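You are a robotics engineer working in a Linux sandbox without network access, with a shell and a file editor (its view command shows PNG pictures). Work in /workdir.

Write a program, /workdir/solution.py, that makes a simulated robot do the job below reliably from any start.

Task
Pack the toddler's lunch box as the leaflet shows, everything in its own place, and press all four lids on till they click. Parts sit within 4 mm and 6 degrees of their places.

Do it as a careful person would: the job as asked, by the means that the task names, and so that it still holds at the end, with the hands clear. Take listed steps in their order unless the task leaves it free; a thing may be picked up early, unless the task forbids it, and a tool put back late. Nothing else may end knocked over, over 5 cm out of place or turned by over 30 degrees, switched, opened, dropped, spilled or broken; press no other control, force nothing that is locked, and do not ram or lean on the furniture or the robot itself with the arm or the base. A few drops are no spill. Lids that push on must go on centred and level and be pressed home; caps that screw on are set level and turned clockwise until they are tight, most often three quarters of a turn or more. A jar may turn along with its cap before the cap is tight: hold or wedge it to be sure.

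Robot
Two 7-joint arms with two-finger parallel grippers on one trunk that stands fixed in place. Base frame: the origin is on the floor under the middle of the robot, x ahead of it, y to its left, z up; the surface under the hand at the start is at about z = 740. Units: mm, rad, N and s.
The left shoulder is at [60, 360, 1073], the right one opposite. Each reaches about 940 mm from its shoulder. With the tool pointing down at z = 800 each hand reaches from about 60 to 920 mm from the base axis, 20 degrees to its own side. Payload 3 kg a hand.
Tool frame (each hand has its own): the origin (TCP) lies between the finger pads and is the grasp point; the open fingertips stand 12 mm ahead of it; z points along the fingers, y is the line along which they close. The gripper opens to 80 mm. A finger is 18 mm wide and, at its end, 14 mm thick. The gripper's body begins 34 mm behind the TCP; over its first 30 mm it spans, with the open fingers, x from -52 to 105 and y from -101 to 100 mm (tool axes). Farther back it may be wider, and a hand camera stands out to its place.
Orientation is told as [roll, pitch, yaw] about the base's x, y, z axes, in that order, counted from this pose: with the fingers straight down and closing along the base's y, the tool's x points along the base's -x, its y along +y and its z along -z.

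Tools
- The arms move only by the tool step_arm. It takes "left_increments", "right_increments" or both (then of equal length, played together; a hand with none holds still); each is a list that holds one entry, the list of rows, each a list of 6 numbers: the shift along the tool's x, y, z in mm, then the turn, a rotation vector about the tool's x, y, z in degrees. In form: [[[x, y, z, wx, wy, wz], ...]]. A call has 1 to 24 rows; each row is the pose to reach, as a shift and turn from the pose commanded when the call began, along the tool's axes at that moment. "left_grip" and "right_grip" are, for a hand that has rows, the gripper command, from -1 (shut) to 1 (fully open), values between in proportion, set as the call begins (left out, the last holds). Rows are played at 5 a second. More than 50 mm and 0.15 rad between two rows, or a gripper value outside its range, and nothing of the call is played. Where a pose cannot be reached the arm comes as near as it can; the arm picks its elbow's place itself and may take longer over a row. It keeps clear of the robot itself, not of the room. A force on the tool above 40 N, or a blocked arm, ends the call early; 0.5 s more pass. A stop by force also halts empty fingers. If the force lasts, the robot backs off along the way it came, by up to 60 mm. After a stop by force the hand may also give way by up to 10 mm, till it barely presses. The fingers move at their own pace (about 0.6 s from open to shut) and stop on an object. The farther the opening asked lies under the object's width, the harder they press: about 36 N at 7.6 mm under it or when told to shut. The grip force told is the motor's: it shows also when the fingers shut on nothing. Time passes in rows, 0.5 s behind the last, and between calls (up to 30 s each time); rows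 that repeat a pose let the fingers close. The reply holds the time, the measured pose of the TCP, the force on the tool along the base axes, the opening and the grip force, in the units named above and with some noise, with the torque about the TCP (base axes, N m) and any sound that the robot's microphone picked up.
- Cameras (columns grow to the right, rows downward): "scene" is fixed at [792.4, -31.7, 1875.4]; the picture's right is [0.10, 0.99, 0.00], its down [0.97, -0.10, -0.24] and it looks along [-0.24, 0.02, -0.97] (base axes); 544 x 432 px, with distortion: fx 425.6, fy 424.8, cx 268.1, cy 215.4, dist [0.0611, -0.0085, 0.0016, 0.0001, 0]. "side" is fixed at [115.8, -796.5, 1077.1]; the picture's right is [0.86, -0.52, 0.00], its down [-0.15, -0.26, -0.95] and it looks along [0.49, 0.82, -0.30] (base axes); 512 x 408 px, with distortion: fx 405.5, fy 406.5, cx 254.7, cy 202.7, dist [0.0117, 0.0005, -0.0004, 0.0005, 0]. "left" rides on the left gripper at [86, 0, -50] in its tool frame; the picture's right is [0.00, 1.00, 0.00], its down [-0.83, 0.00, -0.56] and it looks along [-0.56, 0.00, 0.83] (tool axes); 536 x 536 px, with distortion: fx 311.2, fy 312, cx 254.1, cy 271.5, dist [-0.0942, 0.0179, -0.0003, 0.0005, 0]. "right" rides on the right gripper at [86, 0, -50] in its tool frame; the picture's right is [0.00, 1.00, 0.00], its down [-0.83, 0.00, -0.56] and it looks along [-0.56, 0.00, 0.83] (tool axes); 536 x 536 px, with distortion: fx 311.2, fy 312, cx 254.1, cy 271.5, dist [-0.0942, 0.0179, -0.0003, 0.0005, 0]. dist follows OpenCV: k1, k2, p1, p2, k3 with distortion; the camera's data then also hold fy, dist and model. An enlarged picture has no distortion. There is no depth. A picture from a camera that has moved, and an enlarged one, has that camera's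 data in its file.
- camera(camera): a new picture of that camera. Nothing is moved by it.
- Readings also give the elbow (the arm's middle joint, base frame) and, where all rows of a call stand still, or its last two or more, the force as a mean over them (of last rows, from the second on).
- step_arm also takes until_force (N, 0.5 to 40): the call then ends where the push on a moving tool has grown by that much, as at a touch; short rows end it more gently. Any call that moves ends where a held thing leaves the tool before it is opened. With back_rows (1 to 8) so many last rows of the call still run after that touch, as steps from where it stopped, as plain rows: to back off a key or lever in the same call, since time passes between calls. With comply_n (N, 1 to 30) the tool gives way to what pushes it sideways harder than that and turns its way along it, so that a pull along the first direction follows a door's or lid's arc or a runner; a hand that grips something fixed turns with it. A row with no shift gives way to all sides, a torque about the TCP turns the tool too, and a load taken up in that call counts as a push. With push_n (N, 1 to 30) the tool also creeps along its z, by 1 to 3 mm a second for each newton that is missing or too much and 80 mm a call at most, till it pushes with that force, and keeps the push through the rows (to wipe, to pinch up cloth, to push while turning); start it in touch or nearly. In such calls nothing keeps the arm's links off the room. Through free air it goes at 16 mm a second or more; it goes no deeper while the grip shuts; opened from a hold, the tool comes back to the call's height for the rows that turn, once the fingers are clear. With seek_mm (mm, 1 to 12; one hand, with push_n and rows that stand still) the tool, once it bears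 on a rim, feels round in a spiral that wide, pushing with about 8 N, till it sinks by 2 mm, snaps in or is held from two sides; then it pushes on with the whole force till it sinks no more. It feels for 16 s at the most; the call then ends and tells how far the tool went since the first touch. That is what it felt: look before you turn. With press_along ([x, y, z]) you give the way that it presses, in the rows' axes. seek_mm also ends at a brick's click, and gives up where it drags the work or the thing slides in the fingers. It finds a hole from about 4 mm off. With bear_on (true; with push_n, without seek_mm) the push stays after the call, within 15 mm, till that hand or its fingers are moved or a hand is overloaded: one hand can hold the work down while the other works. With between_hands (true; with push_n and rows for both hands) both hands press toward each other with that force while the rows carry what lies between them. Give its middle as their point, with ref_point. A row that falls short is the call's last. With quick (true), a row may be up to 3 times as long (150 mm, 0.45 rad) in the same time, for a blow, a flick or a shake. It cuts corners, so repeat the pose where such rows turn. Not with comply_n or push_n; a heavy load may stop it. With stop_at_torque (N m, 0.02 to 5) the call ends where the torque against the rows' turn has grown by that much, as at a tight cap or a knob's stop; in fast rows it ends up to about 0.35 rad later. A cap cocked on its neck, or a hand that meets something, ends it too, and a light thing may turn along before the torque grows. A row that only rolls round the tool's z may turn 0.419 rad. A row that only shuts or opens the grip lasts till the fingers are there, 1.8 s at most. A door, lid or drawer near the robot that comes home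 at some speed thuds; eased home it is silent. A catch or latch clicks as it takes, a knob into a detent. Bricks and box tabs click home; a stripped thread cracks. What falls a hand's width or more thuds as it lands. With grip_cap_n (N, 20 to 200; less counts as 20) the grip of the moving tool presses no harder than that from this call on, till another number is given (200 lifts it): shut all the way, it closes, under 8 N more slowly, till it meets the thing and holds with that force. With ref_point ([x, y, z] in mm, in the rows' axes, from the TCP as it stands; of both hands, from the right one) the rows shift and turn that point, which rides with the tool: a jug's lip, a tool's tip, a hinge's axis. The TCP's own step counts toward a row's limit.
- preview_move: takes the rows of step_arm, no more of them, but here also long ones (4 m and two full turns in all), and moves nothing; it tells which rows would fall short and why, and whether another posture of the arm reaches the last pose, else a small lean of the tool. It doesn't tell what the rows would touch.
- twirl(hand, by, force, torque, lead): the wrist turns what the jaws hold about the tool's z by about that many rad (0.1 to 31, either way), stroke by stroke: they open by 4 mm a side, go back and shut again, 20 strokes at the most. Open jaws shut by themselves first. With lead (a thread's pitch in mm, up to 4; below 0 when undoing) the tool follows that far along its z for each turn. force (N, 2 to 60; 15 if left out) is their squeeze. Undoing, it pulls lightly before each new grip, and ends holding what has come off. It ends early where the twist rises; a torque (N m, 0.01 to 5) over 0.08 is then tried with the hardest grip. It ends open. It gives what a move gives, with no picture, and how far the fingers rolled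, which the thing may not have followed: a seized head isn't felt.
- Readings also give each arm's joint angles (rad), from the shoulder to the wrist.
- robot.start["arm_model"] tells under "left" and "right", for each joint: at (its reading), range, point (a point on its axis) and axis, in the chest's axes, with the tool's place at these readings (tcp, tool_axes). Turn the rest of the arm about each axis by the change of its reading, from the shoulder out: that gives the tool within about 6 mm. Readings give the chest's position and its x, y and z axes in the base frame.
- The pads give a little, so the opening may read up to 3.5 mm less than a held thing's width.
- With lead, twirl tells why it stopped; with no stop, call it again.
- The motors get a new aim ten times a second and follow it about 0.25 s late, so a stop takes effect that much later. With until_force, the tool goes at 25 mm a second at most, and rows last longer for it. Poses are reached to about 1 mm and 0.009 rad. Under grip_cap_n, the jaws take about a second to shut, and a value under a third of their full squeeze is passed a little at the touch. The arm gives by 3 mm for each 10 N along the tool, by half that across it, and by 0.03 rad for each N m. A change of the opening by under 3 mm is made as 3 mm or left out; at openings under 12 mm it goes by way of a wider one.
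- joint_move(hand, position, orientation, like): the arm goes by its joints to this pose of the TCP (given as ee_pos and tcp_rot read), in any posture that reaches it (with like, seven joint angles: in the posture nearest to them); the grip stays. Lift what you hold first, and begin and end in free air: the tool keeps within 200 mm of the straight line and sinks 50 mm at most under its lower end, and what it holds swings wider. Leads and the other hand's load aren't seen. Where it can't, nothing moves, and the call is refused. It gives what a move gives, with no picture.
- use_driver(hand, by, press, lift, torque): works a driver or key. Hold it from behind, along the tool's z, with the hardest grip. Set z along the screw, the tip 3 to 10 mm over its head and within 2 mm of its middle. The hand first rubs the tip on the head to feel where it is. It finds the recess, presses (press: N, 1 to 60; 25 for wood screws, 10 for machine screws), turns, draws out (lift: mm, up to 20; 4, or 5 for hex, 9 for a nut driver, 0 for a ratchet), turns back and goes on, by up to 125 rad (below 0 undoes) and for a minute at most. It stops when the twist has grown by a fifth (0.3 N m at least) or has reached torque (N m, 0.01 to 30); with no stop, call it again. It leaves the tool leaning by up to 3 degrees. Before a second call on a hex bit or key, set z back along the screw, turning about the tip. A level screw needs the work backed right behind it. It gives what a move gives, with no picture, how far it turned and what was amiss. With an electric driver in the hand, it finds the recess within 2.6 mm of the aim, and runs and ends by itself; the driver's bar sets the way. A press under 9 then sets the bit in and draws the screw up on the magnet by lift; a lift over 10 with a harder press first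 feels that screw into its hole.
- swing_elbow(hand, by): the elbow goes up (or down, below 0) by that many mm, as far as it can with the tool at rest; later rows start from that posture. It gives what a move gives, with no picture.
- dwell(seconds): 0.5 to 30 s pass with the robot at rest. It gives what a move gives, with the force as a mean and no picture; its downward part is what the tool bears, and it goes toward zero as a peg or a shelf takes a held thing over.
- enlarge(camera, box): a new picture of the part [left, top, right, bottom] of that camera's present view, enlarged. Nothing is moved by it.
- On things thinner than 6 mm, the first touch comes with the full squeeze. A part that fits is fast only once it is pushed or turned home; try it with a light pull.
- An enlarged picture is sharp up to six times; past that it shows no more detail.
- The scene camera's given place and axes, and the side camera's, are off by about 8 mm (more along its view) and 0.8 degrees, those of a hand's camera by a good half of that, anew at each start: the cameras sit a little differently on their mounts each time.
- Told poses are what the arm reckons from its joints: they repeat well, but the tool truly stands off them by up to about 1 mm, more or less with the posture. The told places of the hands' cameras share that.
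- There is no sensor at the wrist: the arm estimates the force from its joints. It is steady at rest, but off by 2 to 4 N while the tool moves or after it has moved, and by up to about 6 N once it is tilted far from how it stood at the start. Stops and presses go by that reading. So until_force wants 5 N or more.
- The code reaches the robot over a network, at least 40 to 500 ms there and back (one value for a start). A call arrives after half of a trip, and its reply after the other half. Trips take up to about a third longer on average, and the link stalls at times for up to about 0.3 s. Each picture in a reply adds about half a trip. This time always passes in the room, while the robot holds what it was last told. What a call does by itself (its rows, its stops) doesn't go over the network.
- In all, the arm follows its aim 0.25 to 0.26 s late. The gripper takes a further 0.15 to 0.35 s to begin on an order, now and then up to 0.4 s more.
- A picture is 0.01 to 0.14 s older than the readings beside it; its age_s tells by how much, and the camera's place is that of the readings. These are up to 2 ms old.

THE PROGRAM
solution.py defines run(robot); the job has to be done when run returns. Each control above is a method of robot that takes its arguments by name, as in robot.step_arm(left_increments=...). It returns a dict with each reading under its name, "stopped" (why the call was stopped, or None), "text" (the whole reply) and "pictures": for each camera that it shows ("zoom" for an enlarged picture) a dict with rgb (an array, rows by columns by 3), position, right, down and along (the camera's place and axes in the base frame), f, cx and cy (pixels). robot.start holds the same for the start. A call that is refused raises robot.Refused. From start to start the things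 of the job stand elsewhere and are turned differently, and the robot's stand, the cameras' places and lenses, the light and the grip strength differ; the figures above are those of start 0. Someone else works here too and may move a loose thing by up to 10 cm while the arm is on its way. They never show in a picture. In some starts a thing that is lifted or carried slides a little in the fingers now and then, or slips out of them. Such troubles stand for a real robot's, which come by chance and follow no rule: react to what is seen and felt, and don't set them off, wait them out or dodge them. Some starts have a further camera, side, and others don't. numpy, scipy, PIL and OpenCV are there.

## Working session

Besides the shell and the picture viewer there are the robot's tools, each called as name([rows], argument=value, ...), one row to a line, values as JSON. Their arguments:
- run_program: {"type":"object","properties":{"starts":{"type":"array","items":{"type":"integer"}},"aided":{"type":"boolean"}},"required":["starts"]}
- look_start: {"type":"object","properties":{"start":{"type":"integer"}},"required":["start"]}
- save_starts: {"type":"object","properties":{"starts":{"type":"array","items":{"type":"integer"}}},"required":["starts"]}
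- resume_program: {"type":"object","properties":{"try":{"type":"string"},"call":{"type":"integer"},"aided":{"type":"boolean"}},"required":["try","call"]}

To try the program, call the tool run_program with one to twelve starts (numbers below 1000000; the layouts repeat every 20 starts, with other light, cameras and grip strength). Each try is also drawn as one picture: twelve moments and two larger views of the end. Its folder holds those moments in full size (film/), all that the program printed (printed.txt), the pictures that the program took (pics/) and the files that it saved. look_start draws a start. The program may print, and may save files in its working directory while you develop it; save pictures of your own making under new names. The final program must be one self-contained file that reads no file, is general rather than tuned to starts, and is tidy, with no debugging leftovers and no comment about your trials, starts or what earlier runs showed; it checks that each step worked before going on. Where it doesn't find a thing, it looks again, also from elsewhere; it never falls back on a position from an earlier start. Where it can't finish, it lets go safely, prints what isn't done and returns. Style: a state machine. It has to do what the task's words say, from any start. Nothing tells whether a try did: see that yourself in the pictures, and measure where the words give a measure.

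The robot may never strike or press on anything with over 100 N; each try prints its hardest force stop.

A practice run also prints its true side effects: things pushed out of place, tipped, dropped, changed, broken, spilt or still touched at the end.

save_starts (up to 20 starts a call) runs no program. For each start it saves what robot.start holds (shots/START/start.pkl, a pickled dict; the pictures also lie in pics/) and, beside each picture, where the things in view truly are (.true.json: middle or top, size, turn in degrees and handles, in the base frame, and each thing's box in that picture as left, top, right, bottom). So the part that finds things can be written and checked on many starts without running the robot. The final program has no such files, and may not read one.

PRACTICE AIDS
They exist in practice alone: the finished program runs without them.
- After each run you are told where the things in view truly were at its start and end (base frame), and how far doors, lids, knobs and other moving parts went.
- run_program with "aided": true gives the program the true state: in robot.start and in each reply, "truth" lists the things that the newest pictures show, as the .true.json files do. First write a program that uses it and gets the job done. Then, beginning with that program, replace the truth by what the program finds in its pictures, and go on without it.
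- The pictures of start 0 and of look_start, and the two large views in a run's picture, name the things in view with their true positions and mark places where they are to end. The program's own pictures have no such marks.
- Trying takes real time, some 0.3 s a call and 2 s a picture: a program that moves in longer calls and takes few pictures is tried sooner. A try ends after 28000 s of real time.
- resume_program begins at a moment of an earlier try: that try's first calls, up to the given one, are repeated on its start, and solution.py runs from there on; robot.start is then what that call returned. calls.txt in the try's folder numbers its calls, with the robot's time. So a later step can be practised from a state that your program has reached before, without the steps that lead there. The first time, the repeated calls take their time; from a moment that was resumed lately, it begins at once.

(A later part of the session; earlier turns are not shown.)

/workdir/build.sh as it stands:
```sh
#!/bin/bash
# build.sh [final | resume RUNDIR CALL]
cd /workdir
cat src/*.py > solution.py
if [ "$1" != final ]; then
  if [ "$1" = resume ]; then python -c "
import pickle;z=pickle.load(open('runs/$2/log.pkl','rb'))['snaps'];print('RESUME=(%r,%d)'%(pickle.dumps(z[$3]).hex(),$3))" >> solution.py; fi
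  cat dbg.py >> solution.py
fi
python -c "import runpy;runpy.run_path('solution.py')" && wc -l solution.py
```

run_program(starts=[370,371,372,373,374,375,376,377,378,379,380,381], aided=true)

```text
start 370: the program ran to its end; ended at 1126 s after 517 calls; force stops 0; side effects: none; picture: runs/077_start370/film.png
truly, at the start (base frame, mm): lunch box middle [695.0, -100.0, 768.0], turned -90.0 degrees; long divider middle [845.0, 200.0, 764.0], turned -84.0 degrees; short divider middle [773.0, 192.0, 764.0], turned -84.0 degrees; short divider middle [809.0, 196.0, 764.0], turned -84.0 degrees; purple snack pot middle [559.0, -361.0, 759.0], turned -166.0 degrees; green snack pot middle [653.0, -383.0, 759.0], turned 29.0 degrees; orange snack pot middle [572.0, -456.0, 759.0], turned 105.0 degrees; sandwich square middle [873.0, 17.0, 751.0], turned 150.0 degrees; rice cake middle [622.0, 298.0, 758.0], turned 161.0 degrees; sandwich square middle [665.0, 416.0, 751.0], turned 3.0 degrees; rice cake middle [625.0, 125.0, 758.0], turned 107.0 degrees; mini muffin middle [865.0, 364.0, 760.0], turned -106.0 degrees; ice pack middle [871.0, -143.0, 763.0], turned -83.0 degrees; chunky spoon middle [541.0, -37.0, 748.0], turned 83.0 degrees; chunky fork middle [546.0, -176.0, 748.0], turned -96.0 degrees; snack pot lid middle [540.0, -275.0, 745.0], turned -88.0 degrees
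truly, at the end (base frame, mm): lunch box middle [663.0, -100.0, 768.0], turned -90.0 degrees; long divider middle [645.0, -86.0, 762.0], turned -90.0 degrees; short divider middle [645.0, -120.0, 762.0], turned 0.0 degrees; short divider middle [645.0, -51.0, 762.0], turned 0.0 degrees; purple snack pot middle [678.0, -17.0, 763.0], turned -140.0 degrees; green snack pot middle [678.0, -88.0, 763.0], turned 61.0 degrees; orange snack pot middle [677.0, -153.0, 763.0], turned 135.0 degrees; sandwich square middle [611.0, -16.0, 777.0], turned 179.0 degrees; rice cake middle [612.0, -155.0, 768.0], turned 41.0 degrees; sandwich square middle [612.0, -16.0, 755.0], turned -90.0 degrees; rice cake middle [612.0, -154.0, 752.0], turned 167.0 degrees; mini muffin middle [612.0, -86.0, 764.0], turned -92.0 degrees; ice pack middle [645.0, -204.0, 767.0], turned 179.0 degrees; chunky spoon middle [730.0, -42.0, 752.0], turned -90.0 degrees; chunky fork middle [729.0, -159.0, 752.0], turned -91.0 degrees; snack pot lid middle [678.0, -153.0, 782.0], turned -88.0 degrees

start 371: the program ran to its end; ended at 858 s after 438 calls; force stops 0; side effects: none; picture: runs/077_start371/film.png
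truly, at the start (base frame, mm): lunch box middle [649.0, -92.0, 768.0], turned -90.0 degrees; long divider middle [827.0, 202.0, 764.0], turned -91.0 degrees; short divider middle [755.0, 203.0, 764.0], turned -91.0 degrees; short divider middle [791.0, 202.0, 764.0], turned -91.0 degrees; purple snack pot middle [546.0, -547.0, 759.0], turned 98.0 degrees; green snack pot middle [703.0, -273.0, 759.0], turned -24.0 degrees; orange snack pot middle [583.0, -262.0, 759.0], turned 112.0 degrees; sandwich square middle [484.0, 309.0, 757.0], turned -53.0 degrees; rice cake middle [492.0, 189.0, 756.0], turned -142.0 degrees; sandwich square middle [617.0, 384.0, 751.0], turned -129.0 degrees; rice cake middle [507.0, 108.0, 758.0], turned -90.0 degrees; mini muffin middle [648.0, 209.0, 770.0], turned -148.0 degrees; ice pack middle [821.0, -122.0, 763.0], turned -111.0 degrees; chunky spoon middle [481.0, -62.0, 748.0], turned 65.0 degrees; chunky fork middle [499.0, -217.0, 748.0], turned -95.0 degrees; snack pot lid middle [673.0, -444.0, 745.0], turned 169.0 degrees
truly, at the end (base frame, mm): lunch box middle [653.0, -93.0, 768.0], turned -91.0 degrees; long divider middle [635.0, -79.0, 762.0], turned -91.0 degrees; short divider middle [636.0, -113.0, 762.0], turned -1.0 degrees; short divider middle [636.0, -44.0, 762.0], turned 0.0 degrees; purple snack pot middle [669.0, -10.0, 763.0], turned 142.0 degrees; green snack pot middle [670.0, -77.0, 763.0], turned -11.0 degrees; orange snack pot middle [668.0, -148.0, 763.0], turned 111.0 degrees; sandwich square middle [603.0, -9.0, 777.0], turned -91.0 degrees; rice cake middle [601.0, -147.0, 768.0], turned -156.0 degrees; sandwich square middle [603.0, -9.0, 755.0], turned 179.0 degrees; rice cake middle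 [601.0, -148.0, 752.0], turned 180.0 degrees; mini muffin middle [602.0, -77.0, 764.0], turned -119.0 degrees; ice pack middle [634.0, -197.0, 767.0], turned 179.0 degrees; chunky spoon middle [721.0, -34.0, 752.0], turned -91.0 degrees; chunky fork middle [719.0, -153.0, 752.0], turned -91.0 degrees; snack pot lid middle [669.0, -10.0, 782.0], turned -146.0 degrees

start 372: the program ran to its end; ended at 803 s after 442 calls; force stops 0; side effects: none; picture: runs/077_start372/film.png
truly, at the start (base frame, mm): lunch box middle [619.0, 64.0, 768.0], turned -88.0 degrees; long divider middle [747.0, 359.0, 764.0], turned -81.0 degrees; short divider middle [676.0, 347.0, 764.0], turned -81.0 degrees; short divider middle [711.0, 353.0, 764.0], turned -81.0 degrees; purple snack pot middle [668.0, -231.0, 759.0], turned 160.0 degrees; green snack pot middle [440.0, -222.0, 759.0], turned 115.0 degrees; orange snack pot middle [780.0, -98.0, 759.0], turned -44.0 degrees; sandwich square middle [428.0, 156.0, 751.0], turned 104.0 degrees; rice cake middle [415.0, 394.0, 748.0], turned -171.0 degrees; sandwich square middle [581.0, 488.0, 758.0], turned -39.0 degrees; rice cake middle [468.0, 309.0, 758.0], turned -48.0 degrees; mini muffin middle [792.0, 125.0, 760.0], turned -173.0 degrees; ice pack middle [735.0, 50.0, 763.0], turned -90.0 degrees; chunky spoon middle [453.0, 78.0, 748.0], turned -11.0 degrees; chunky fork middle [491.0, -11.0, 748.0], turned -91.0 degrees; snack pot lid middle [463.0, -111.0, 745.0], turned -90.0 degrees
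truly, at the end (base frame, mm): lunch box middle [580.0, 63.0, 768.0], turned -89.0 degrees; long divider middle [562.0, 77.0, 762.0], turned -89.0 degrees; short divider middle [563.0, 43.0, 762.0], turned 1.0 degrees; short divider middle [561.0, 112.0, 762.0], turned 1.0 degrees; purple snack pot middle [595.0, 147.0, 763.0], turned -168.0 degrees; green snack pot middle [597.0, 79.0, 763.0], turned 133.0 degrees; orange snack pot middle [599.0, 10.0, 763.0], turned -27.0 degrees; sandwich square middle [528.0, 145.0, 755.0], turned 92.0 degrees; rice cake middle [530.0, 8.0, 768.0], turned -165.0 degrees; sandwich square middle [526.0, 145.0, 777.0], turned -89.0 degrees; rice cake middle [529.0, 8.0, 752.0], turned -19.0 degrees; mini muffin middle [529.0, 77.0, 764.0], turned -158.0 degrees; ice pack middle [565.0, -40.0, 767.0], turned 1.0 degrees; chunky spoon middle [646.0, 125.0, 752.0], turned -89.0 degrees; chunky fork middle [647.0, 5.0, 752.0], turned -88.0 degrees; snack pot lid middle [599.0, 10.0, 781.0], turned -91.0 degrees

start 373: the program ran to its end; ended at 936 s after 514 calls; force stops 0; side effects: none; picture: runs/077_start373/film.png
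truly, at the start (base frame, mm): lunch box middle [652.0, -42.0, 768.0], turned 96.0 degrees; long divider middle [796.0, 240.0, 764.0], turned -90.0 degrees; short divider middle [724.0, 240.0, 764.0], turned -90.0 degrees; short divider middle [760.0, 240.0, 764.0], turned -90.0 degrees; purple snack pot middle [649.0, -536.0, 759.0], turned -51.0 degrees; green snack pot middle [634.0, -435.0, 759.0], turned -86.0 degrees; orange snack pot middle [593.0, -220.0, 759.0], turned -71.0 degrees; sandwich square middle [464.0, 144.0, 751.0], turned 123.0 degrees; rice cake middle [474.0, 271.0, 748.0], turned -57.0 degrees; sandwich square middle [575.0, 365.0, 759.0], turned 22.0 degrees; rice cake middle [667.0, 467.0, 748.0], turned -82.0 degrees; mini muffin middle [866.0, 206.0, 760.0], turned 31.0 degrees; ice pack middle [851.0, 9.0, 763.0], turned 88.0 degrees; chunky spoon middle [495.0, -1.0, 748.0], turned -94.0 degrees; chunky fork middle [486.0, -129.0, 748.0], turned -146.0 degrees; snack pot lid middle [589.0, -320.0, 745.0], turned 0.0 degrees
truly, at the end (base frame, mm): lunch box middle [655.0, -41.0, 768.0], turned 96.0 degrees; long divider middle [675.0, -54.0, 762.0], turned -84.0 degrees; short divider middle [670.0, -19.0, 762.0], turned 6.0 degrees; short divider middle [678.0, -88.0, 762.0], turned 6.0 degrees; purple snack pot middle [650.0, -125.0, 763.0], turned -15.0 degrees; green snack pot middle [642.0, -57.0, 763.0], turned -50.0 degrees; orange snack pot middle [634.0, 11.0, 763.0], turned 24.0 degrees; sandwich square middle [716.0, -118.0, 755.0], turned 96.0 degrees; rice cake middle [700.0, 19.0, 768.0], turned -37.0 degrees; sandwich square middle [714.0, -117.0, 777.0], turned 6.0 degrees; rice cake middle [699.0, 19.0,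 752.0], turned -54.0 degrees; mini muffin middle [707.0, -49.0, 764.0], turned 38.0 degrees; ice pack middle [662.0, 62.0, 767.0], turned -175.0 degrees; chunky spoon middle [595.0, -108.0, 752.0], turned 97.0 degrees; chunky fork middle [583.0, 10.0, 752.0], turned 96.0 degrees; snack pot lid middle [642.0, -57.0, 781.0], turned 30.0 degrees

start 374: the program ran to its end; ended at 822 s after 437 calls; force stops 0; side effects: none; picture: runs/077_start374/film.png
truly, at the start (base frame, mm): lunch box middle [695.0, 0.0, 768.0], turned -90.0 degrees; long divider middle [880.0, 234.0, 764.0], turned -95.0 degrees; short divider middle [808.0, 240.0, 764.0], turned -95.0 degrees; short divider middle [844.0, 237.0, 764.0], turned -95.0 degrees; purple snack pot middle [582.0, -520.0, 759.0], turned -142.0 degrees; green snack pot middle [680.0, -402.0, 759.0], turned 15.0 degrees; orange snack pot middle [880.0, -108.0, 759.0], turned -176.0 degrees; sandwich square middle [830.0, 442.0, 751.0], turned 31.0 degrees; rice cake middle [633.0, 194.0, 758.0], turned 57.0 degrees; sandwich square middle [585.0, 381.0, 761.0], turned -93.0 degrees; rice cake middle [535.0, 201.0, 753.0], turned 176.0 degrees; mini muffin middle [510.0, 295.0, 760.0], turned 73.0 degrees; ice pack middle [859.0, 40.0, 763.0], turned 27.0 degrees; chunky spoon middle [551.0, 87.0, 748.0], turned 90.0 degrees; chunky fork middle [567.0, -63.0, 748.0], turned -110.0 degrees; snack pot lid middle [590.0, -178.0, 745.0], turned -71.0 degrees
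truly, at the end (base frame, mm): lunch box middle [701.0, 0.0, 768.0], turned -90.0 degrees; long divider middle [684.0, 16.0, 762.0], turned -90.0 degrees; short divider middle [684.0, -20.0, 762.0], turned 0.0 degrees; short divider middle [684.0, 50.0, 762.0], turned 0.0 degrees; purple snack pot middle [718.0, 84.0, 763.0], turned -97.0 degrees; green snack pot middle [717.0, 15.0, 763.0], turned 47.0 degrees; orange snack pot middle [717.0, -53.0, 763.0], turned -132.0 degrees; sandwich square middle [651.0, 85.0, 755.0], turned 0.0 degrees; rice cake middle [649.0, -54.0, 752.0], turned 102.0 degrees; sandwich square middle [650.0, 85.0, 777.0], turned 180.0 degrees; rice cake middle [649.0, -53.0, 768.0], turned 161.0 degrees; mini muffin middle [650.0, 15.0, 764.0], turned 103.0 degrees; ice pack middle [682.0, -103.0, 767.0], turned 0.0 degrees; chunky spoon middle [769.0, 60.0, 752.0], turned -90.0 degrees; chunky fork middle [767.0, -59.0, 752.0], turned -91.0 degrees; snack pot lid middle [717.0, 16.0, 782.0], turned -56.0 degrees

start 375: the program ran to its end; ended at 767 s after 416 calls; force stops 0; side effects: none; picture: runs/077_start375/film.png
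truly, at the start (base frame, mm): lunch box middle [604.0, -123.0, 768.0], turned -88.0 degrees; long divider middle [801.0, 189.0, 764.0], turned -87.0 degrees; short divider middle [729.0, 185.0, 764.0], turned -87.0 degrees; short divider middle [765.0, 187.0, 764.0], turned -87.0 degrees; purple snack pot middle [531.0, -322.0, 759.0], turned 168.0 degrees; green snack pot middle [546.0, -445.0, 759.0], turned -158.0 degrees; orange snack pot middle [761.0, -137.0, 759.0], turned 88.0 degrees; sandwich square middle [476.0, 130.0, 761.0], turned -161.0 degrees; rice cake middle [578.0, 52.0, 748.0], turned 176.0 degrees; sandwich square middle [583.0, 372.0, 757.0], turned 179.0 degrees; rice cake middle [534.0, 246.0, 758.0], turned 132.0 degrees; mini muffin middle [425.0, 211.0, 760.0], turned 167.0 degrees; ice pack middle [753.0, 11.0, 763.0], turned 78.0 degrees; chunky spoon middle [444.0, -16.0, 748.0], turned 125.0 degrees; chunky fork middle [440.0, -172.0, 748.0], turned 65.0 degrees; snack pot lid middle [448.0, -303.0, 745.0], turned -91.0 degrees
truly, at the end (base frame, mm): lunch box middle [607.0, -123.0, 768.0], turned -88.0 degrees; long divider middle [588.0, -109.0, 762.0], turned -89.0 degrees; short divider middle [589.0, -144.0, 762.0], turned -178.0 degrees; short divider middle [588.0, -74.0, 762.0], turned 2.0 degrees; purple snack pot middle [621.0, -39.0, 763.0], turned -161.0 degrees; green snack pot middle [620.0, -107.0, 763.0], turned -113.0 degrees; orange snack pot middle [626.0, -177.0, 763.0], turned 91.0 degrees; sandwich square middle [554.0, -41.0, 755.0], turned -178.0 degrees; rice cake middle [557.0, -179.0, 752.0], turned 118.0 degrees; sandwich square middle [554.0, -40.0, 777.0], turned -178.0 degrees; rice cake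 middle [557.0, -178.0, 768.0], turned 43.0 degrees; mini muffin middle [554.0, -109.0, 764.0], turned 79.0 degrees; ice pack middle [592.0, -226.0, 767.0], turned 2.0 degrees; chunky spoon middle [672.0, -61.0, 752.0], turned -89.0 degrees; chunky fork middle [674.0, -179.0, 752.0], turned -89.0 degrees; snack pot lid middle [621.0, -107.0, 782.0], turned -75.0 degrees

start 376: the program ran to its end; ended at 934 s after 428 calls; force stops 0; side effects: none; picture: runs/077_start376/film.png
truly, at the start (base frame, mm): lunch box middle [645.0, 6.0, 768.0], turned -88.0 degrees; long divider middle [786.0, 261.0, 764.0], turned -96.0 degrees; short divider middle [715.0, 269.0, 764.0], turned -96.0 degrees; short divider middle [750.0, 265.0, 764.0], turned -96.0 degrees; purple snack pot middle [596.0, -305.0, 759.0], turned -102.0 degrees; green snack pot middle [580.0, -506.0, 759.0], turned 153.0 degrees; orange snack pot middle [589.0, -166.0, 759.0], turned 63.0 degrees; sandwich square middle [637.0, 284.0, 761.0], turned 116.0 degrees; rice cake middle [540.0, 310.0, 758.0], turned -12.0 degrees; sandwich square middle [581.0, 397.0, 761.0], turned -88.0 degrees; rice cake middle [437.0, 282.0, 748.0], turned -52.0 degrees; mini muffin middle [529.0, 202.0, 770.0], turned 17.0 degrees; ice pack middle [785.0, -6.0, 763.0], turned -92.0 degrees; chunky spoon middle [487.0, 116.0, 748.0], turned -167.0 degrees; chunky fork middle [488.0, 21.0, 748.0], turned 122.0 degrees; snack pot lid middle [483.0, -106.0, 745.0], turned -97.0 degrees
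truly, at the end (base frame, mm): lunch box middle [647.0, 6.0, 768.0], turned -88.0 degrees; long divider middle [628.0, 19.0, 762.0], turned -88.0 degrees; short divider middle [629.0, -15.0, 762.0], turned 2.0 degrees; short divider middle [627.0, 54.0, 762.0], turned 2.0 degrees; purple snack pot middle [661.0, 90.0, 763.0], turned -70.0 degrees; green snack pot middle [661.0, 22.0, 763.0], turned -160.0 degrees; orange snack pot middle [664.0, -48.0, 763.0], turned 79.0 degrees; sandwich square middle [592.0, 88.0, 755.0], turned 92.0 degrees; rice cake middle [596.0, -50.0, 752.0], turned -26.0 degrees; sandwich square middle [592.0, 87.0, 777.0], turned -178.0 degrees; rice cake middle [598.0, -51.0, 768.0], turned -20.0 degrees; mini muffin middle [595.0, 19.0, 764.0], turned 64.0 degrees; ice pack middle [631.0, -98.0, 767.0], turned -178.0 degrees; chunky spoon middle [711.0, 68.0, 752.0], turned -88.0 degrees; chunky fork middle [716.0, -51.0, 752.0], turned -88.0 degrees; snack pot lid middle [661.0, 90.0, 782.0], turned -67.0 degrees

start 377: the program ran to its end; ended at 825 s after 438 calls; force stops 0; side effects: none; picture: runs/077_start377/film.png
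truly, at the start (base frame, mm): lunch box middle [595.0, -50.0, 768.0], turned -90.0 degrees; long divider middle [754.0, 266.0, 764.0], turned -82.0 degrees; short divider middle [683.0, 256.0, 764.0], turned -82.0 degrees; short divider middle [718.0, 261.0, 764.0], turned -82.0 degrees; purple snack pot middle [535.0, -345.0, 759.0], turned -110.0 degrees; green snack pot middle [526.0, -443.0, 759.0], turned 45.0 degrees; orange snack pot middle [549.0, -248.0, 759.0], turned -76.0 degrees; sandwich square middle [743.0, 425.0, 751.0], turned 68.0 degrees; rice cake middle [475.0, 239.0, 758.0], turned -70.0 degrees; sandwich square middle [476.0, 406.0, 758.0], turned -15.0 degrees; rice cake middle [459.0, 141.0, 754.0], turned 1.0 degrees; mini muffin middle [583.0, 156.0, 770.0], turned 105.0 degrees; ice pack middle [761.0, 80.0, 763.0], turned -149.0 degrees; chunky spoon middle [436.0, 29.0, 748.0], turned -100.0 degrees; chunky fork middle [437.0, -72.0, 748.0], turned 172.0 degrees; snack pot lid middle [450.0, -184.0, 745.0], turned -68.0 degrees
truly, at the end (base frame, mm): lunch box middle [603.0, -49.0, 768.0], turned -90.0 degrees; long divider middle [585.0, -35.0, 762.0], turned -90.0 degrees; short divider middle [585.0, -69.0, 762.0], turned 0.0 degrees; short divider middle [586.0, 0.0, 762.0], turned 0.0 degrees; purple snack pot middle [619.0, 35.0, 763.0], turned -80.0 degrees; green snack pot middle [619.0, -33.0, 763.0], turned 90.0 degrees; orange snack pot middle [618.0, -102.0, 763.0], turned -60.0 degrees; sandwich square middle [551.0, 35.0, 755.0], turned 0.0 degrees; rice cake middle [552.0, -103.0, 752.0], turned -25.0 degrees; sandwich square middle [552.0, 36.0, 777.0], turned 0.0 degrees; rice cake middle [552.0, -103.0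, 768.0], turned 24.0 degrees; mini muffin middle [551.0, -33.0, 764.0], turned 135.0 degrees; ice pack middle [585.0, -151.0, 767.0], turned 0.0 degrees; chunky spoon middle [669.0, 12.0, 752.0], turned -91.0 degrees; chunky fork middle [669.0, -106.0, 752.0], turned -91.0 degrees; snack pot lid middle [619.0, -102.0, 782.0], turned -53.0 degrees

start 378: the program ran to its end; ended at 846 s after 448 calls; force stops 0; side effects: none; picture: runs/077_start378/film.png
truly, at the start (base frame, mm): lunch box middle [685.0, -11.0, 768.0], turned -87.0 degrees; long divider middle [850.0, 298.0, 764.0], turned -91.0 degrees; short divider middle [778.0, 299.0, 764.0], turned -91.0 degrees; short divider middle [814.0, 298.0, 764.0], turned -91.0 degrees; purple snack pot middle [724.0, -193.0, 759.0], turned 63.0 degrees; green snack pot middle [613.0, -459.0, 759.0], turned 19.0 degrees; orange snack pot middle [839.0, -191.0, 759.0], turned 159.0 degrees; sandwich square middle [568.0, 495.0, 751.0], turned 117.0 degrees; rice cake middle [675.0, 229.0, 758.0], turned 162.0 degrees; sandwich square middle [799.0, 501.0, 751.0], turned 124.0 degrees; rice cake middle [708.0, 349.0, 758.0], turned 134.0 degrees; mini muffin middle [938.0, 281.0, 760.0], turned 136.0 degrees; ice pack middle [847.0, 121.0, 763.0], turned -111.0 degrees; chunky spoon middle [556.0, 79.0, 748.0], turned -80.0 degrees; chunky fork middle [532.0, -67.0, 748.0], turned -65.0 degrees; snack pot lid middle [696.0, -283.0, 745.0], turned -84.0 degrees
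truly, at the end (base frame, mm): lunch box middle [687.0, -11.0, 768.0], turned -87.0 degrees; long divider middle [668.0, 2.0, 762.0], turned -87.0 degrees; short divider middle [670.0, -33.0, 762.0], turned 2.0 degrees; short divider middle [667.0, 37.0, 762.0], turned 2.0 degrees; purple snack pot middle [699.0, 72.0, 763.0], turned 81.0 degrees; green snack pot middle [701.0, 4.0, 763.0], turned 67.0 degrees; orange snack pot middle [705.0, -65.0, 763.0], turned 168.0 degrees; sandwich square middle [631.0, 70.0, 777.0], turned 92.0 degrees; rice cake middle [638.0, -69.0, 768.0], turned -165.0 degrees; sandwich square middle [633.0, 68.0, 755.0], turned 92.0 degrees; rice cake middle [638.0, -69.0, 752.0], turned 31.0 degrees; mini muffin middle [634.0, 0.0, 764.0], turned -41.0 degrees; ice pack middle [673.0, -115.0, 767.0], turned 2.0 degrees; chunky spoon middle [750.0, 51.0, 752.0], turned -87.0 degrees; chunky fork middle [754.0, -68.0, 752.0], turned -87.0 degrees; snack pot lid middle [699.0, 72.0, 781.0], turned -50.0 degrees

start 379: the program ran to its end; ended at 866 s after 478 calls; force stops 0; side effects: none; picture: runs/077_start379/film.png
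truly, at the start (base frame, mm): lunch box middle [595.0, -150.0, 768.0], turned -90.0 degrees; long divider middle [746.0, 140.0, 764.0], turned -90.0 degrees; short divider middle [674.0, 140.0, 764.0], turned -90.0 degrees; short divider middle [710.0, 140.0, 764.0], turned -90.0 degrees; purple snack pot middle [579.0, -541.0, 759.0], turned 129.0 degrees; green snack pot middle [466.0, -569.0, 759.0], turned -62.0 degrees; orange snack pot middle [526.0, -330.0, 759.0], turned -22.0 degrees; sandwich square middle [521.0, 23.0, 761.0], turned -177.0 degrees; rice cake middle [510.0, 319.0, 748.0], turned 31.0 degrees; sandwich square middle [630.0, 294.0, 756.0], turned 28.0 degrees; rice cake middle [395.0, 101.0, 748.0], turned 62.0 degrees; mini muffin middle [854.0, 239.0, 760.0], turned -93.0 degrees; ice pack middle [735.0, -111.0, 763.0], turned -105.0 degrees; chunky spoon middle [441.0, -66.0, 748.0], turned 63.0 degrees; chunky fork middle [434.0, -210.0, 748.0], turned 2.0 degrees; snack pot lid middle [432.0, -322.0, 745.0], turned 28.0 degrees
truly, at the end (base frame, mm): lunch box middle [599.0, -149.0, 768.0], turned -90.0 degrees; long divider middle [580.0, -134.0, 762.0], turned -90.0 degrees; short divider middle [581.0, -169.0, 762.0], turned -180.0 degrees; short divider middle [581.0, -100.0, 762.0], turned 0.0 degrees; purple snack pot middle [615.0, -64.0, 763.0], turned 176.0 degrees; green snack pot middle [614.0, -134.0, 763.0], turned -17.0 degrees; orange snack pot middle [613.0, -203.0, 763.0], turned -7.0 degrees; sandwich square middle [547.0, -66.0, 755.0], turned -180.0 degrees; rice cake middle [548.0, -205.0, 768.0], turned 65.0 degrees; sandwich square middle [547.0, -66.0, 777.0], turned 0.0 degrees; rice cake middle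 [547.0, -204.0, 752.0], turned -13.0 degrees; mini muffin middle [546.0, -134.0, 764.0], turned 147.0 degrees; ice pack middle [580.0, -252.0, 767.0], turned -180.0 degrees; chunky spoon middle [664.0, -89.0, 752.0], turned -90.0 degrees; chunky fork middle [666.0, -208.0, 752.0], turned -90.0 degrees; snack pot lid middle [615.0, -64.0, 781.0], turned 63.0 degrees

start 380: the program ran to its end; ended at 1029 s after 481 calls; force stops 0; side effects: none; picture: runs/077_start380/film.png
truly, at the start (base frame, mm): lunch box middle [645.0, 50.0, 768.0], turned -90.0 degrees; long divider middle [792.0, 333.0, 764.0], turned -90.0 degrees; short divider middle [720.0, 332.0, 764.0], turned -90.0 degrees; short divider middle [756.0, 332.0, 764.0], turned -90.0 degrees; purple snack pot middle [623.0, -435.0, 759.0], turned -27.0 degrees; green snack pot middle [502.0, -125.0, 759.0], turned -134.0 degrees; orange snack pot middle [596.0, -131.0, 759.0], turned 84.0 degrees; sandwich square middle [634.0, 326.0, 761.0], turned 79.0 degrees; rice cake middle [474.0, 323.0, 748.0], turned 4.0 degrees; sandwich square middle [820.0, 151.0, 751.0], turned -89.0 degrees; rice cake middle [937.0, 374.0, 748.0], turned -171.0 degrees; mini muffin middle [636.0, 508.0, 765.0], turned 100.0 degrees; ice pack middle [828.0, 42.0, 763.0], turned 57.0 degrees; chunky spoon middle [485.0, 190.0, 748.0], turned -11.0 degrees; chunky fork middle [498.0, 59.0, 748.0], turned 54.0 degrees; snack pot lid middle [518.0, -432.0, 745.0], turned -78.0 degrees
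truly, at the end (base frame, mm): lunch box middle [649.0, 53.0, 768.0], turned -90.0 degrees; long divider middle [631.0, 67.0, 762.0], turned -90.0 degrees; short divider middle [631.0, 33.0, 762.0], turned 0.0 degrees; short divider middle [631.0, 102.0, 762.0], turned 0.0 degrees; purple snack pot middle [665.0, 137.0, 763.0], turned 33.0 degrees; green snack pot middle [664.0, 68.0, 763.0], turned -134.0 degrees; orange snack pot middle [665.0, -3.0, 763.0], turned 85.0 degrees; sandwich square middle [597.0, 137.0, 755.0], turned 0.0 degrees; rice cake middle [599.0, -2.0, 752.0], turned -3.0 degrees; sandwich square middle [598.0, 137.0, 777.0], turned -90.0 degrees; rice cake middle [596.0, -4.0, 768.0], turned -156.0 degrees; mini muffin middle [598.0, 67.0, 764.0], turned 160.0 degrees; ice pack middle [631.0, -51.0, 767.0], turned 0.0 degrees; chunky spoon middle [715.0, 111.0, 752.0], turned -90.0 degrees; chunky fork middle [716.0, -6.0, 752.0], turned -90.0 degrees; snack pot lid middle [664.0, 68.0, 782.0], turned -32.0 degrees

start 381: the program ran to its end; ended at 922 s after 502 calls; force stops 0; side effects: none; picture: runs/077_start381/film.png
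truly, at the start (base frame, mm): lunch box middle [695.0, -50.0, 768.0], turned -90.0 degrees; long divider middle [867.0, 199.0, 764.0], turned -106.0 degrees; short divider middle [798.0, 219.0, 764.0], turned -106.0 degrees; short divider middle [832.0, 209.0, 764.0], turned -106.0 degrees; purple snack pot middle [539.0, -540.0, 759.0], turned -179.0 degrees; green snack pot middle [834.0, -196.0, 759.0], turned 104.0 degrees; orange snack pot middle [663.0, -268.0, 759.0], turned 121.0 degrees; sandwich square middle [712.0, 427.0, 751.0], turned 60.0 degrees; rice cake middle [565.0, 125.0, 758.0], turned 150.0 degrees; sandwich square middle [589.0, 378.0, 758.0], turned -144.0 degrees; rice cake middle [578.0, 242.0, 758.0], turned -120.0 degrees; mini muffin middle [655.0, 239.0, 770.0], turned -88.0 degrees; ice pack middle [855.0, 24.0, 763.0], turned 176.0 degrees; chunky spoon middle [538.0, 13.0, 748.0], turned 91.0 degrees; chunky fork middle [542.0, -130.0, 748.0], turned 132.0 degrees; snack pot lid middle [546.0, -259.0, 745.0], turned -91.0 degrees
truly, at the end (base frame, mm): lunch box middle [700.0, -48.0, 768.0], turned -90.0 degrees; long divider middle [682.0, -34.0, 762.0], turned -90.0 degrees; short divider middle [682.0, -69.0, 762.0], turned 0.0 degrees; short divider middle [682.0, 1.0, 762.0], turned 0.0 degrees; purple snack pot middle [715.0, 35.0, 763.0], turned -134.0 degrees; green snack pot middle [715.0, -33.0, 763.0], turned 149.0 degrees; orange snack pot middle [716.0, -102.0, 763.0], turned 121.0 degrees; sandwich square middle [648.0, 35.0, 755.0], turned 1.0 degrees; rice cake middle [651.0, -105.0, 768.0], turned -93.0 degrees; sandwich square middle [648.0, 35.0, 777.0], turned -180.0 degrees; rice cake middle [649.0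, -103.0, 752.0], turned -78.0 degrees; mini muffin middle [649.0, -34.0, 764.0], turned -43.0 degrees; ice pack middle [682.0, -151.0, 767.0], turned -179.0 degrees; chunky spoon middle [766.0, 12.0, 752.0], turned -91.0 degrees; chunky fork middle [766.0, -107.0, 752.0], turned -90.0 degrees; snack pot lid middle [716.0, -33.0, 782.0], turned -76.0 degrees
```

```bash
cd /workdir; python rep.py 077; python ev2.py 077; cat ev.py
```

```text
== 077_start370 ['END #517 t1126 cpu68']
  short divider: off[ 3.7 -0.8  0. ] TRUE-err[-1.  0.  0.] y0.0 t0/0
  pot lid: the right hand was stopped on its way: stopped in row 10 (right hand): the held thing left the tool; the commanded pose i
  SEEK [(array([ 538.8, -276.4,  745.9]), 's0.86', False, 'err[-1.2 -1.4  0.9] y0.0 t0/0'), (array([ 617.6, -272.7,  745.7]), 's0.80', False, ''), (array([ 665. , -405.9,
  NUDGE check
  DRAWN BOX True
  sandwich: via [600.  160.  749.7] 
  sandwich: it is not under the hand
  DRAWN CLEAR
  spoon: via [600.  160.  749.7] 
  box lid: off[2.9 2.3 0. ]
== 077_start371 ['END #438 t858 cpu54']
  NUDGE check
== 077_start372 ['END #442 t803 cpu56']
  fork: off[-3.4  0.   0. ] TRUE-err[ 3.5  0.6 -0.2] y0.0 t0/0
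  NUDGE check
  spoon: off[-0.3 -3.   0. ] TRUE-err[-0.6  2.  -0.2] y0.0 t0/0
  DRAWN BOX True
  ice pack: off[-0.2  3.   0. ] TRUE-err[ 0.8 -3.3 -0.2] y0.0 t0/0
  NUDGE check
== 077_start373 ['END #514 t936 cpu63']
  orange pot: the right hand was stopped on its way: stopped in row 7 (right hand): the held thing left the tool; the commanded pose
  SEEK [(array([ 605.1, -133.7,  793.8]), 's0.80', True, 'err[ 0.1  0.3 -0.2] y0.0 t17/17')] find
  pot lid: the right hand was stopped on its way: stopped in row 5 (right hand): the held thing left the tool; the commanded pose is
  SEEK [(array([ 588.3, -320.6,  745.7]), 's0.86', False, 'err[-0.7 -0.6  0.7] y0.0 t0/0'), (array([ 497.2, -364.3,  745.9]), 's0.80', False, ''), (array([ 566.1, -454.9,
  sandwich: the left hand was stopped on its way: stopped in row 6 (left hand): the held thing left the tool; the commanded pose is 
  SEEK [(array([585.5, 314.6, 760.9]), 's0.91', np.False_, 'err[-0.5 -0.4 -0.1] y0.5 t0/0'), (array([ 714.2, -119.8,  755. ]), 's0.82', True, 'err[-0.8 -0.8 -0. ] y-0.0 t
  NUDGE check
  sandwich: off[ 1.3 -2.7  0. ] TRUE-err[-0.1 -1.7  0. ] y0.0 t0/0
  spoon: off[-4.7 -0.6  0. ] TRUE-err[-5.  -0.4 -0.2] y0.0 t0/0
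  NUDGE check
== 077_start374 ['END #437 t822 cpu53']
  green pot: it is not under the hand
  fork: off[-3.1  0.4  0. ] TRUE-err[ 3.5  0.2 -0.2] y1.0 t0/0
  NUDGE check
  spoon: off[ 3.3 -0.2  0. ] TRUE-err[-3.5 -0.2 -0.2] y-1.0 t0/0
== 077_start375 ['END #416 t767 cpu51']
  box lid: off[2.4 1.9 0. ]
== 077_start376 ['END #428 t934 cpu53']
  rice cake: it is not under the hand
  fork: off[3.5 0.6 0. ] TRUE-err[-3.5 -0.4 -0.2] y0.0 t0/0
  NUDGE check
== 077_start377 ['END #438 t825 cpu57']
  NUDGE check
  spoon: off[-3.1 -0.1  0. ] TRUE-err[ 2.5 -1.2 -0.2] y1.0 t0/0
== 077_start378 ['END #448 t846 cpu53']
  orange pot: it did not come up with the hand
  SEEK [(array([ 839.6, -192.8,  758.9]), 's0.94', np.False_, 'err[-0.4 -0.8 -0.1] y0.0 t0/0')] find
  pot lid: off[2.9 0.6 0. ] TRUE-
  NUDGE check
  pot lid: the right hand was stopped on its way: stopped in row 13 (right hand): the held thing left the tool; the commanded pose i
  SEEK [(array([704. , -65.9, 782.1]), 's0.83', True, ''), (array([699.9,   3.1, 782.1]), 's0.86', True, ''), (array([698.1,  71.4, 782.1]), 's0.89', True, 'err[ 0.1 -0.6
  box lid: off[2.3 2.8 0. ]
== 077_start379 ['END #478 t866 cpu60']
  pot lid: the right hand was stopped on its way: stopped in row 7 (right hand): the held thing left the tool; the commanded pose is
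  SEEK [(array([ 430.2, -322.3,  745.5]), 's0.77', False, 'err[-1.8 -0.3  0.5] y0.0 t0/0'), (array([ 451.7, -452.3,  745.6]), 's0.75', False, ''), (array([ 577.9, -315.1,
  NUDGE check
  rice cake: it does not go down into its place
  ice pack: it did not come up with the hand
  SEEK [(array([ 732.5, -110.5,  762.7]), 's0.96', np.False_, 'err[-1.5 -0.5 -0.3] y-0.2 t0/0')] find
== 077_start380 ['END #481 t1029 cpu61']
  long divider: the left hand was stopped on its way: stopped in row 11 (left hand): the held thing left the tool; the commanded pos
  SEEK [(array([614.5,  71.4, 772.9]), 's0.83', True, 'err[-0.5 -1.6 -0.1] y-14.6 t89/89')] find
  long divider: via [460.   0. 960.] 
  orange pot: off[2.2 2.7 0. ] TRUE-err[-2.5 -2.5  0. ] y0.0 t0/0
  NUDGE check
  muffin: off[ 4.4 -2.1  0. ] TRUE-err[-3.5  2.5  0.7] y0.0 t0/0
  rice cake: off[-2.1 -2.8  0. ] TRUE-err[2.5 3.5 0. ] y0.0 t0/0
  NUDGE check
  rice cake: off[-1.2 -1.8  0. ] TRUE-err[1.5 2.5 0. ] y0.0 t0/0
  box lid: off[2.2 2.2 0. ]
== 077_start381 ['END #502 t922 cpu57']
  NUDGE check
  rice cake: it did not come up with the hand
  SEEK [(array([565.2, 126.2, 757.3]), 's0.91', np.False_, 'err[ 0.2  1.2 -0.7] y0.0 t5/0'), (array([ 646.2, -104.4,  752. ]), 's0.84', True, 'err[ 0.2  1.6 -0. ] y0.0 t0
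  rice cake: off[ 1.5 -1.6  0. ] TRUE-err[-2.5  2.5  0. ] y0.0 t0/0
  sandwich: it is not under the hand
  fork: off[2.6 1.7 0. ] TRUE-err[-3.5 -1.8 -0.2] y-2.0 t0/0
  NUDGE check
  spoon: via [640.  200.  749.8] 
  spoon: off[ 0.1 -2.8  0. ] TRUE-err[-0.5  0.8 -0.2] y0.0 t0/0
  NUDGE check
  box lid: off[2.3 2.1 0. ]
077_start370 15 parts; worst ['green snack pot 2.5', 'orange snack pot 2.1', 'snack pot lid 1.7'] angle 1
077_start371 15 parts; worst ['green snack pot 2.2', 'ice pack 1.5', 'chunky spoon 1.5'] angle 1
077_start372 15 parts; worst ['snack pot lid 2.9', 'orange snack pot 2.8', 'chunky spoon 2.2'] angle 1
077_start373 15 parts; worst ['sandwich square 1.9', 'purple snack pot 1.8', 'chunky spoon 1.6'] angle 1
077_start374 15 parts; worst ['sandwich square 2.1', 'chunky spoon 2.0', 'long divider 1.8'] angle 1
077_start375 15 parts; worst ['green snack pot 2.2', 'sandwich square 1.9', 'mini muffin 1.7'] angle 1
077_start376 15 parts; worst ['ice pack 1.7', 'snack pot lid 1.5', 'rice cake 1.5'] angle 0
077_start377 15 parts; worst ['chunky spoon 2.3', 'chunky fork 1.8', 'snack pot lid 1.7'] angle 1
077_start378 15 parts; worst ['chunky fork 3.1', 'sandwich square 2.5', 'snack pot lid 1.6'] angle 1
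077_start379 15 parts; worst ['chunky spoon 2.0', 'snack pot lid 1.7', 'rice cake 1.6'] angle 1
077_start380 15 parts; worst ['rice cake 2.9', 'rice cake 1.6', 'orange snack pot 1.6'] angle 0
077_start381 15 parts; worst ['rice cake 3.5', 'chunky spoon 1.3', 'short divider 1.0'] angle 1
"""ev.py: reads pasted end lines (compact) from stdin, prints the worst offsets in the box frame"""
import sys,re,numpy as np
N,F,C=-51.5,15.5,(-54.5,14.5,83.5)
P={'long':[(-18,14.5,762,90,180)],'short':[(-18,-20,762,0,180),(-18,49,762,0,180)],'orange':[(F,C[0],763,0,0)],'green':[(F,C[1],763,0,0)],'purple':[(F,C[2],763,0,0)],
'sand':[(N,C[2],755,0,90),(N,C[2],777,0,90)],'rice':[(N,C[0],752,0,0),(N,C[0],768,0,0)],'muffin':[(N,C[1],764,0,0)],'ice':[(-18,-103,767,0,180)],
'spoon':[(66.5,58.75,752,-90,360)],'fork':[(66.5,-58.75,752,-90,360)],'lid':[(F,c,781.5,0,0) for c in C]}
for line in sys.stdin:
    if not line.strip(): continue
    name,rest=line.split(':',1); it=[x.split() for x in rest.split(';')]
    b=np.array(it[0][1:],float); a=np.radians(b[3]+90); R=np.array([[np.cos(a),np.sin(a)],[-np.sin(a),np.cos(a)]]); out=[]
    for t in it[1:]:
        v=np.array(t[1:],float); p=np.r_[R@(v[:2]-b[:2]),v[2]]
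        q=min(P[t[0]],key=lambda q:np.linalg.norm(p-q[:3])); d=np.linalg.norm(p-q[:3]); y=0
        if q[4]: y=abs((v[3]-b[3]-90-q[3]+q[4]/2)%q[4]-q[4]/2)
        out.append((d,y,t[0]))
    print(name,len(out),'parts; worst',['%s %.1f'%(o[2],o[0]) for o in sorted(out)[::-1][:3]],'angle %.0f'%max(o[1] for o in out))
```

```bash
cd /workdir; cat hk_any.txt; echo; cat hk_box.txt; echo; for s in 371 372 374 375 376 377; do grep -h 'FIND box lid' runs/077_start$s/dbg.txt; done
```

```text
PRE='''
import random
rnd=random.Random(int(P.robot.start['left_ee_pos'][0]*10))
_carry=Packer.carry; done=[]
DROP={1:(0.2,1.0),2:(0.3,1.0)}
def carry(s):
    n=len(s.todo)
    if n in DROP and n not in done and s.plan.spot is None:
        done.append(n); a=s.arm; frac=rnd.uniform(*DROP[n])
        b.rise(a,s.load)
        corners=route(a, shifted(s.plan.place.tool,UP*12), a.opening, s.load, Terrain(b.things,RIM))
        fr=[f for p,q in zip([a.pose]+corners[:-2],corners[:-1]) for f in a.line(p,q,12)]; k=max(int(frac*len(fr))-6,0)
        a.move(*fr[:k+1:3]); w=a.opening; a.move(fr[min(k+8,len(fr)-1)],opening=w+12,step=30); a.grip(s.plan.hold.squeeze)
        raise Fault('emulated drop %.2f at %s'%(frac,a.pose[:3,3]))
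    return _carry(s)
Packer.carry=carry
'''

PRE='''
import random
rnd=random.Random(int(P.robot.start['left_ee_pos'][0]*10))
_carry=Packer.carry; done=[]
DROP={2:(0.7,1.05),3:(0.8,1.05),4:(0.8,1.05)}
def carry(s):
    n=len(s.todo)
    if n in DROP and n not in done and s.plan.spot is None:
        done.append(n); a=s.arm; frac=min(rnd.uniform(*DROP[n]),1)
        b.rise(a,s.load)
        corners=route(a, shifted(s.plan.place.tool,UP*12), a.opening, s.load, Terrain(b.things,RIM))
        fr=[f for p,q in zip([a.pose]+corners[:-2],corners[:-1]) for f in a.line(p,q,12)]; k=max(int(frac*len(fr))-6,0)
        a.move(*fr[:k+1:3]); w=a.opening; a.move(fr[min(k+8,len(fr)-1)],opening=w+12,step=30); a.grip(s.plan.hold.squeeze)
        raise Fault('emulated drop %.2f at %s'%(frac,a.pose[:3,3]))
    return _carry(s)
Packer.carry=carry
'''

FIND box lid #417 t813 cpu53 j3 0.0 0.0
FIND box lid #420 t757 cpu55 j3 0.1 0.2
FIND box lid #415 t774 cpu52 j3 0.1 0.1
FIND box lid #395 t726 cpu50 j3 0.4 0.4
FIND box lid #407 t884 cpu52 j3 0.3 0.3
FIND box lid #415 t778 cpu56 j3 0.5 0.2
```

```bash
cd /workdir; ./build.sh; sed 's/^DROP=.*/DROP={1:(0.35,1.1),2:(0.3,1.05)}/' hk_box.txt >> solution.py; tail -14 solution.py | head -4; cp -r src bak/src_0700
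```

```text
2389 solution.py
_carry=Packer.carry; done=[]
DROP={1:(0.35,1.1),2:(0.3,1.05)}
def carry(s):
    n=len(s.todo)
```

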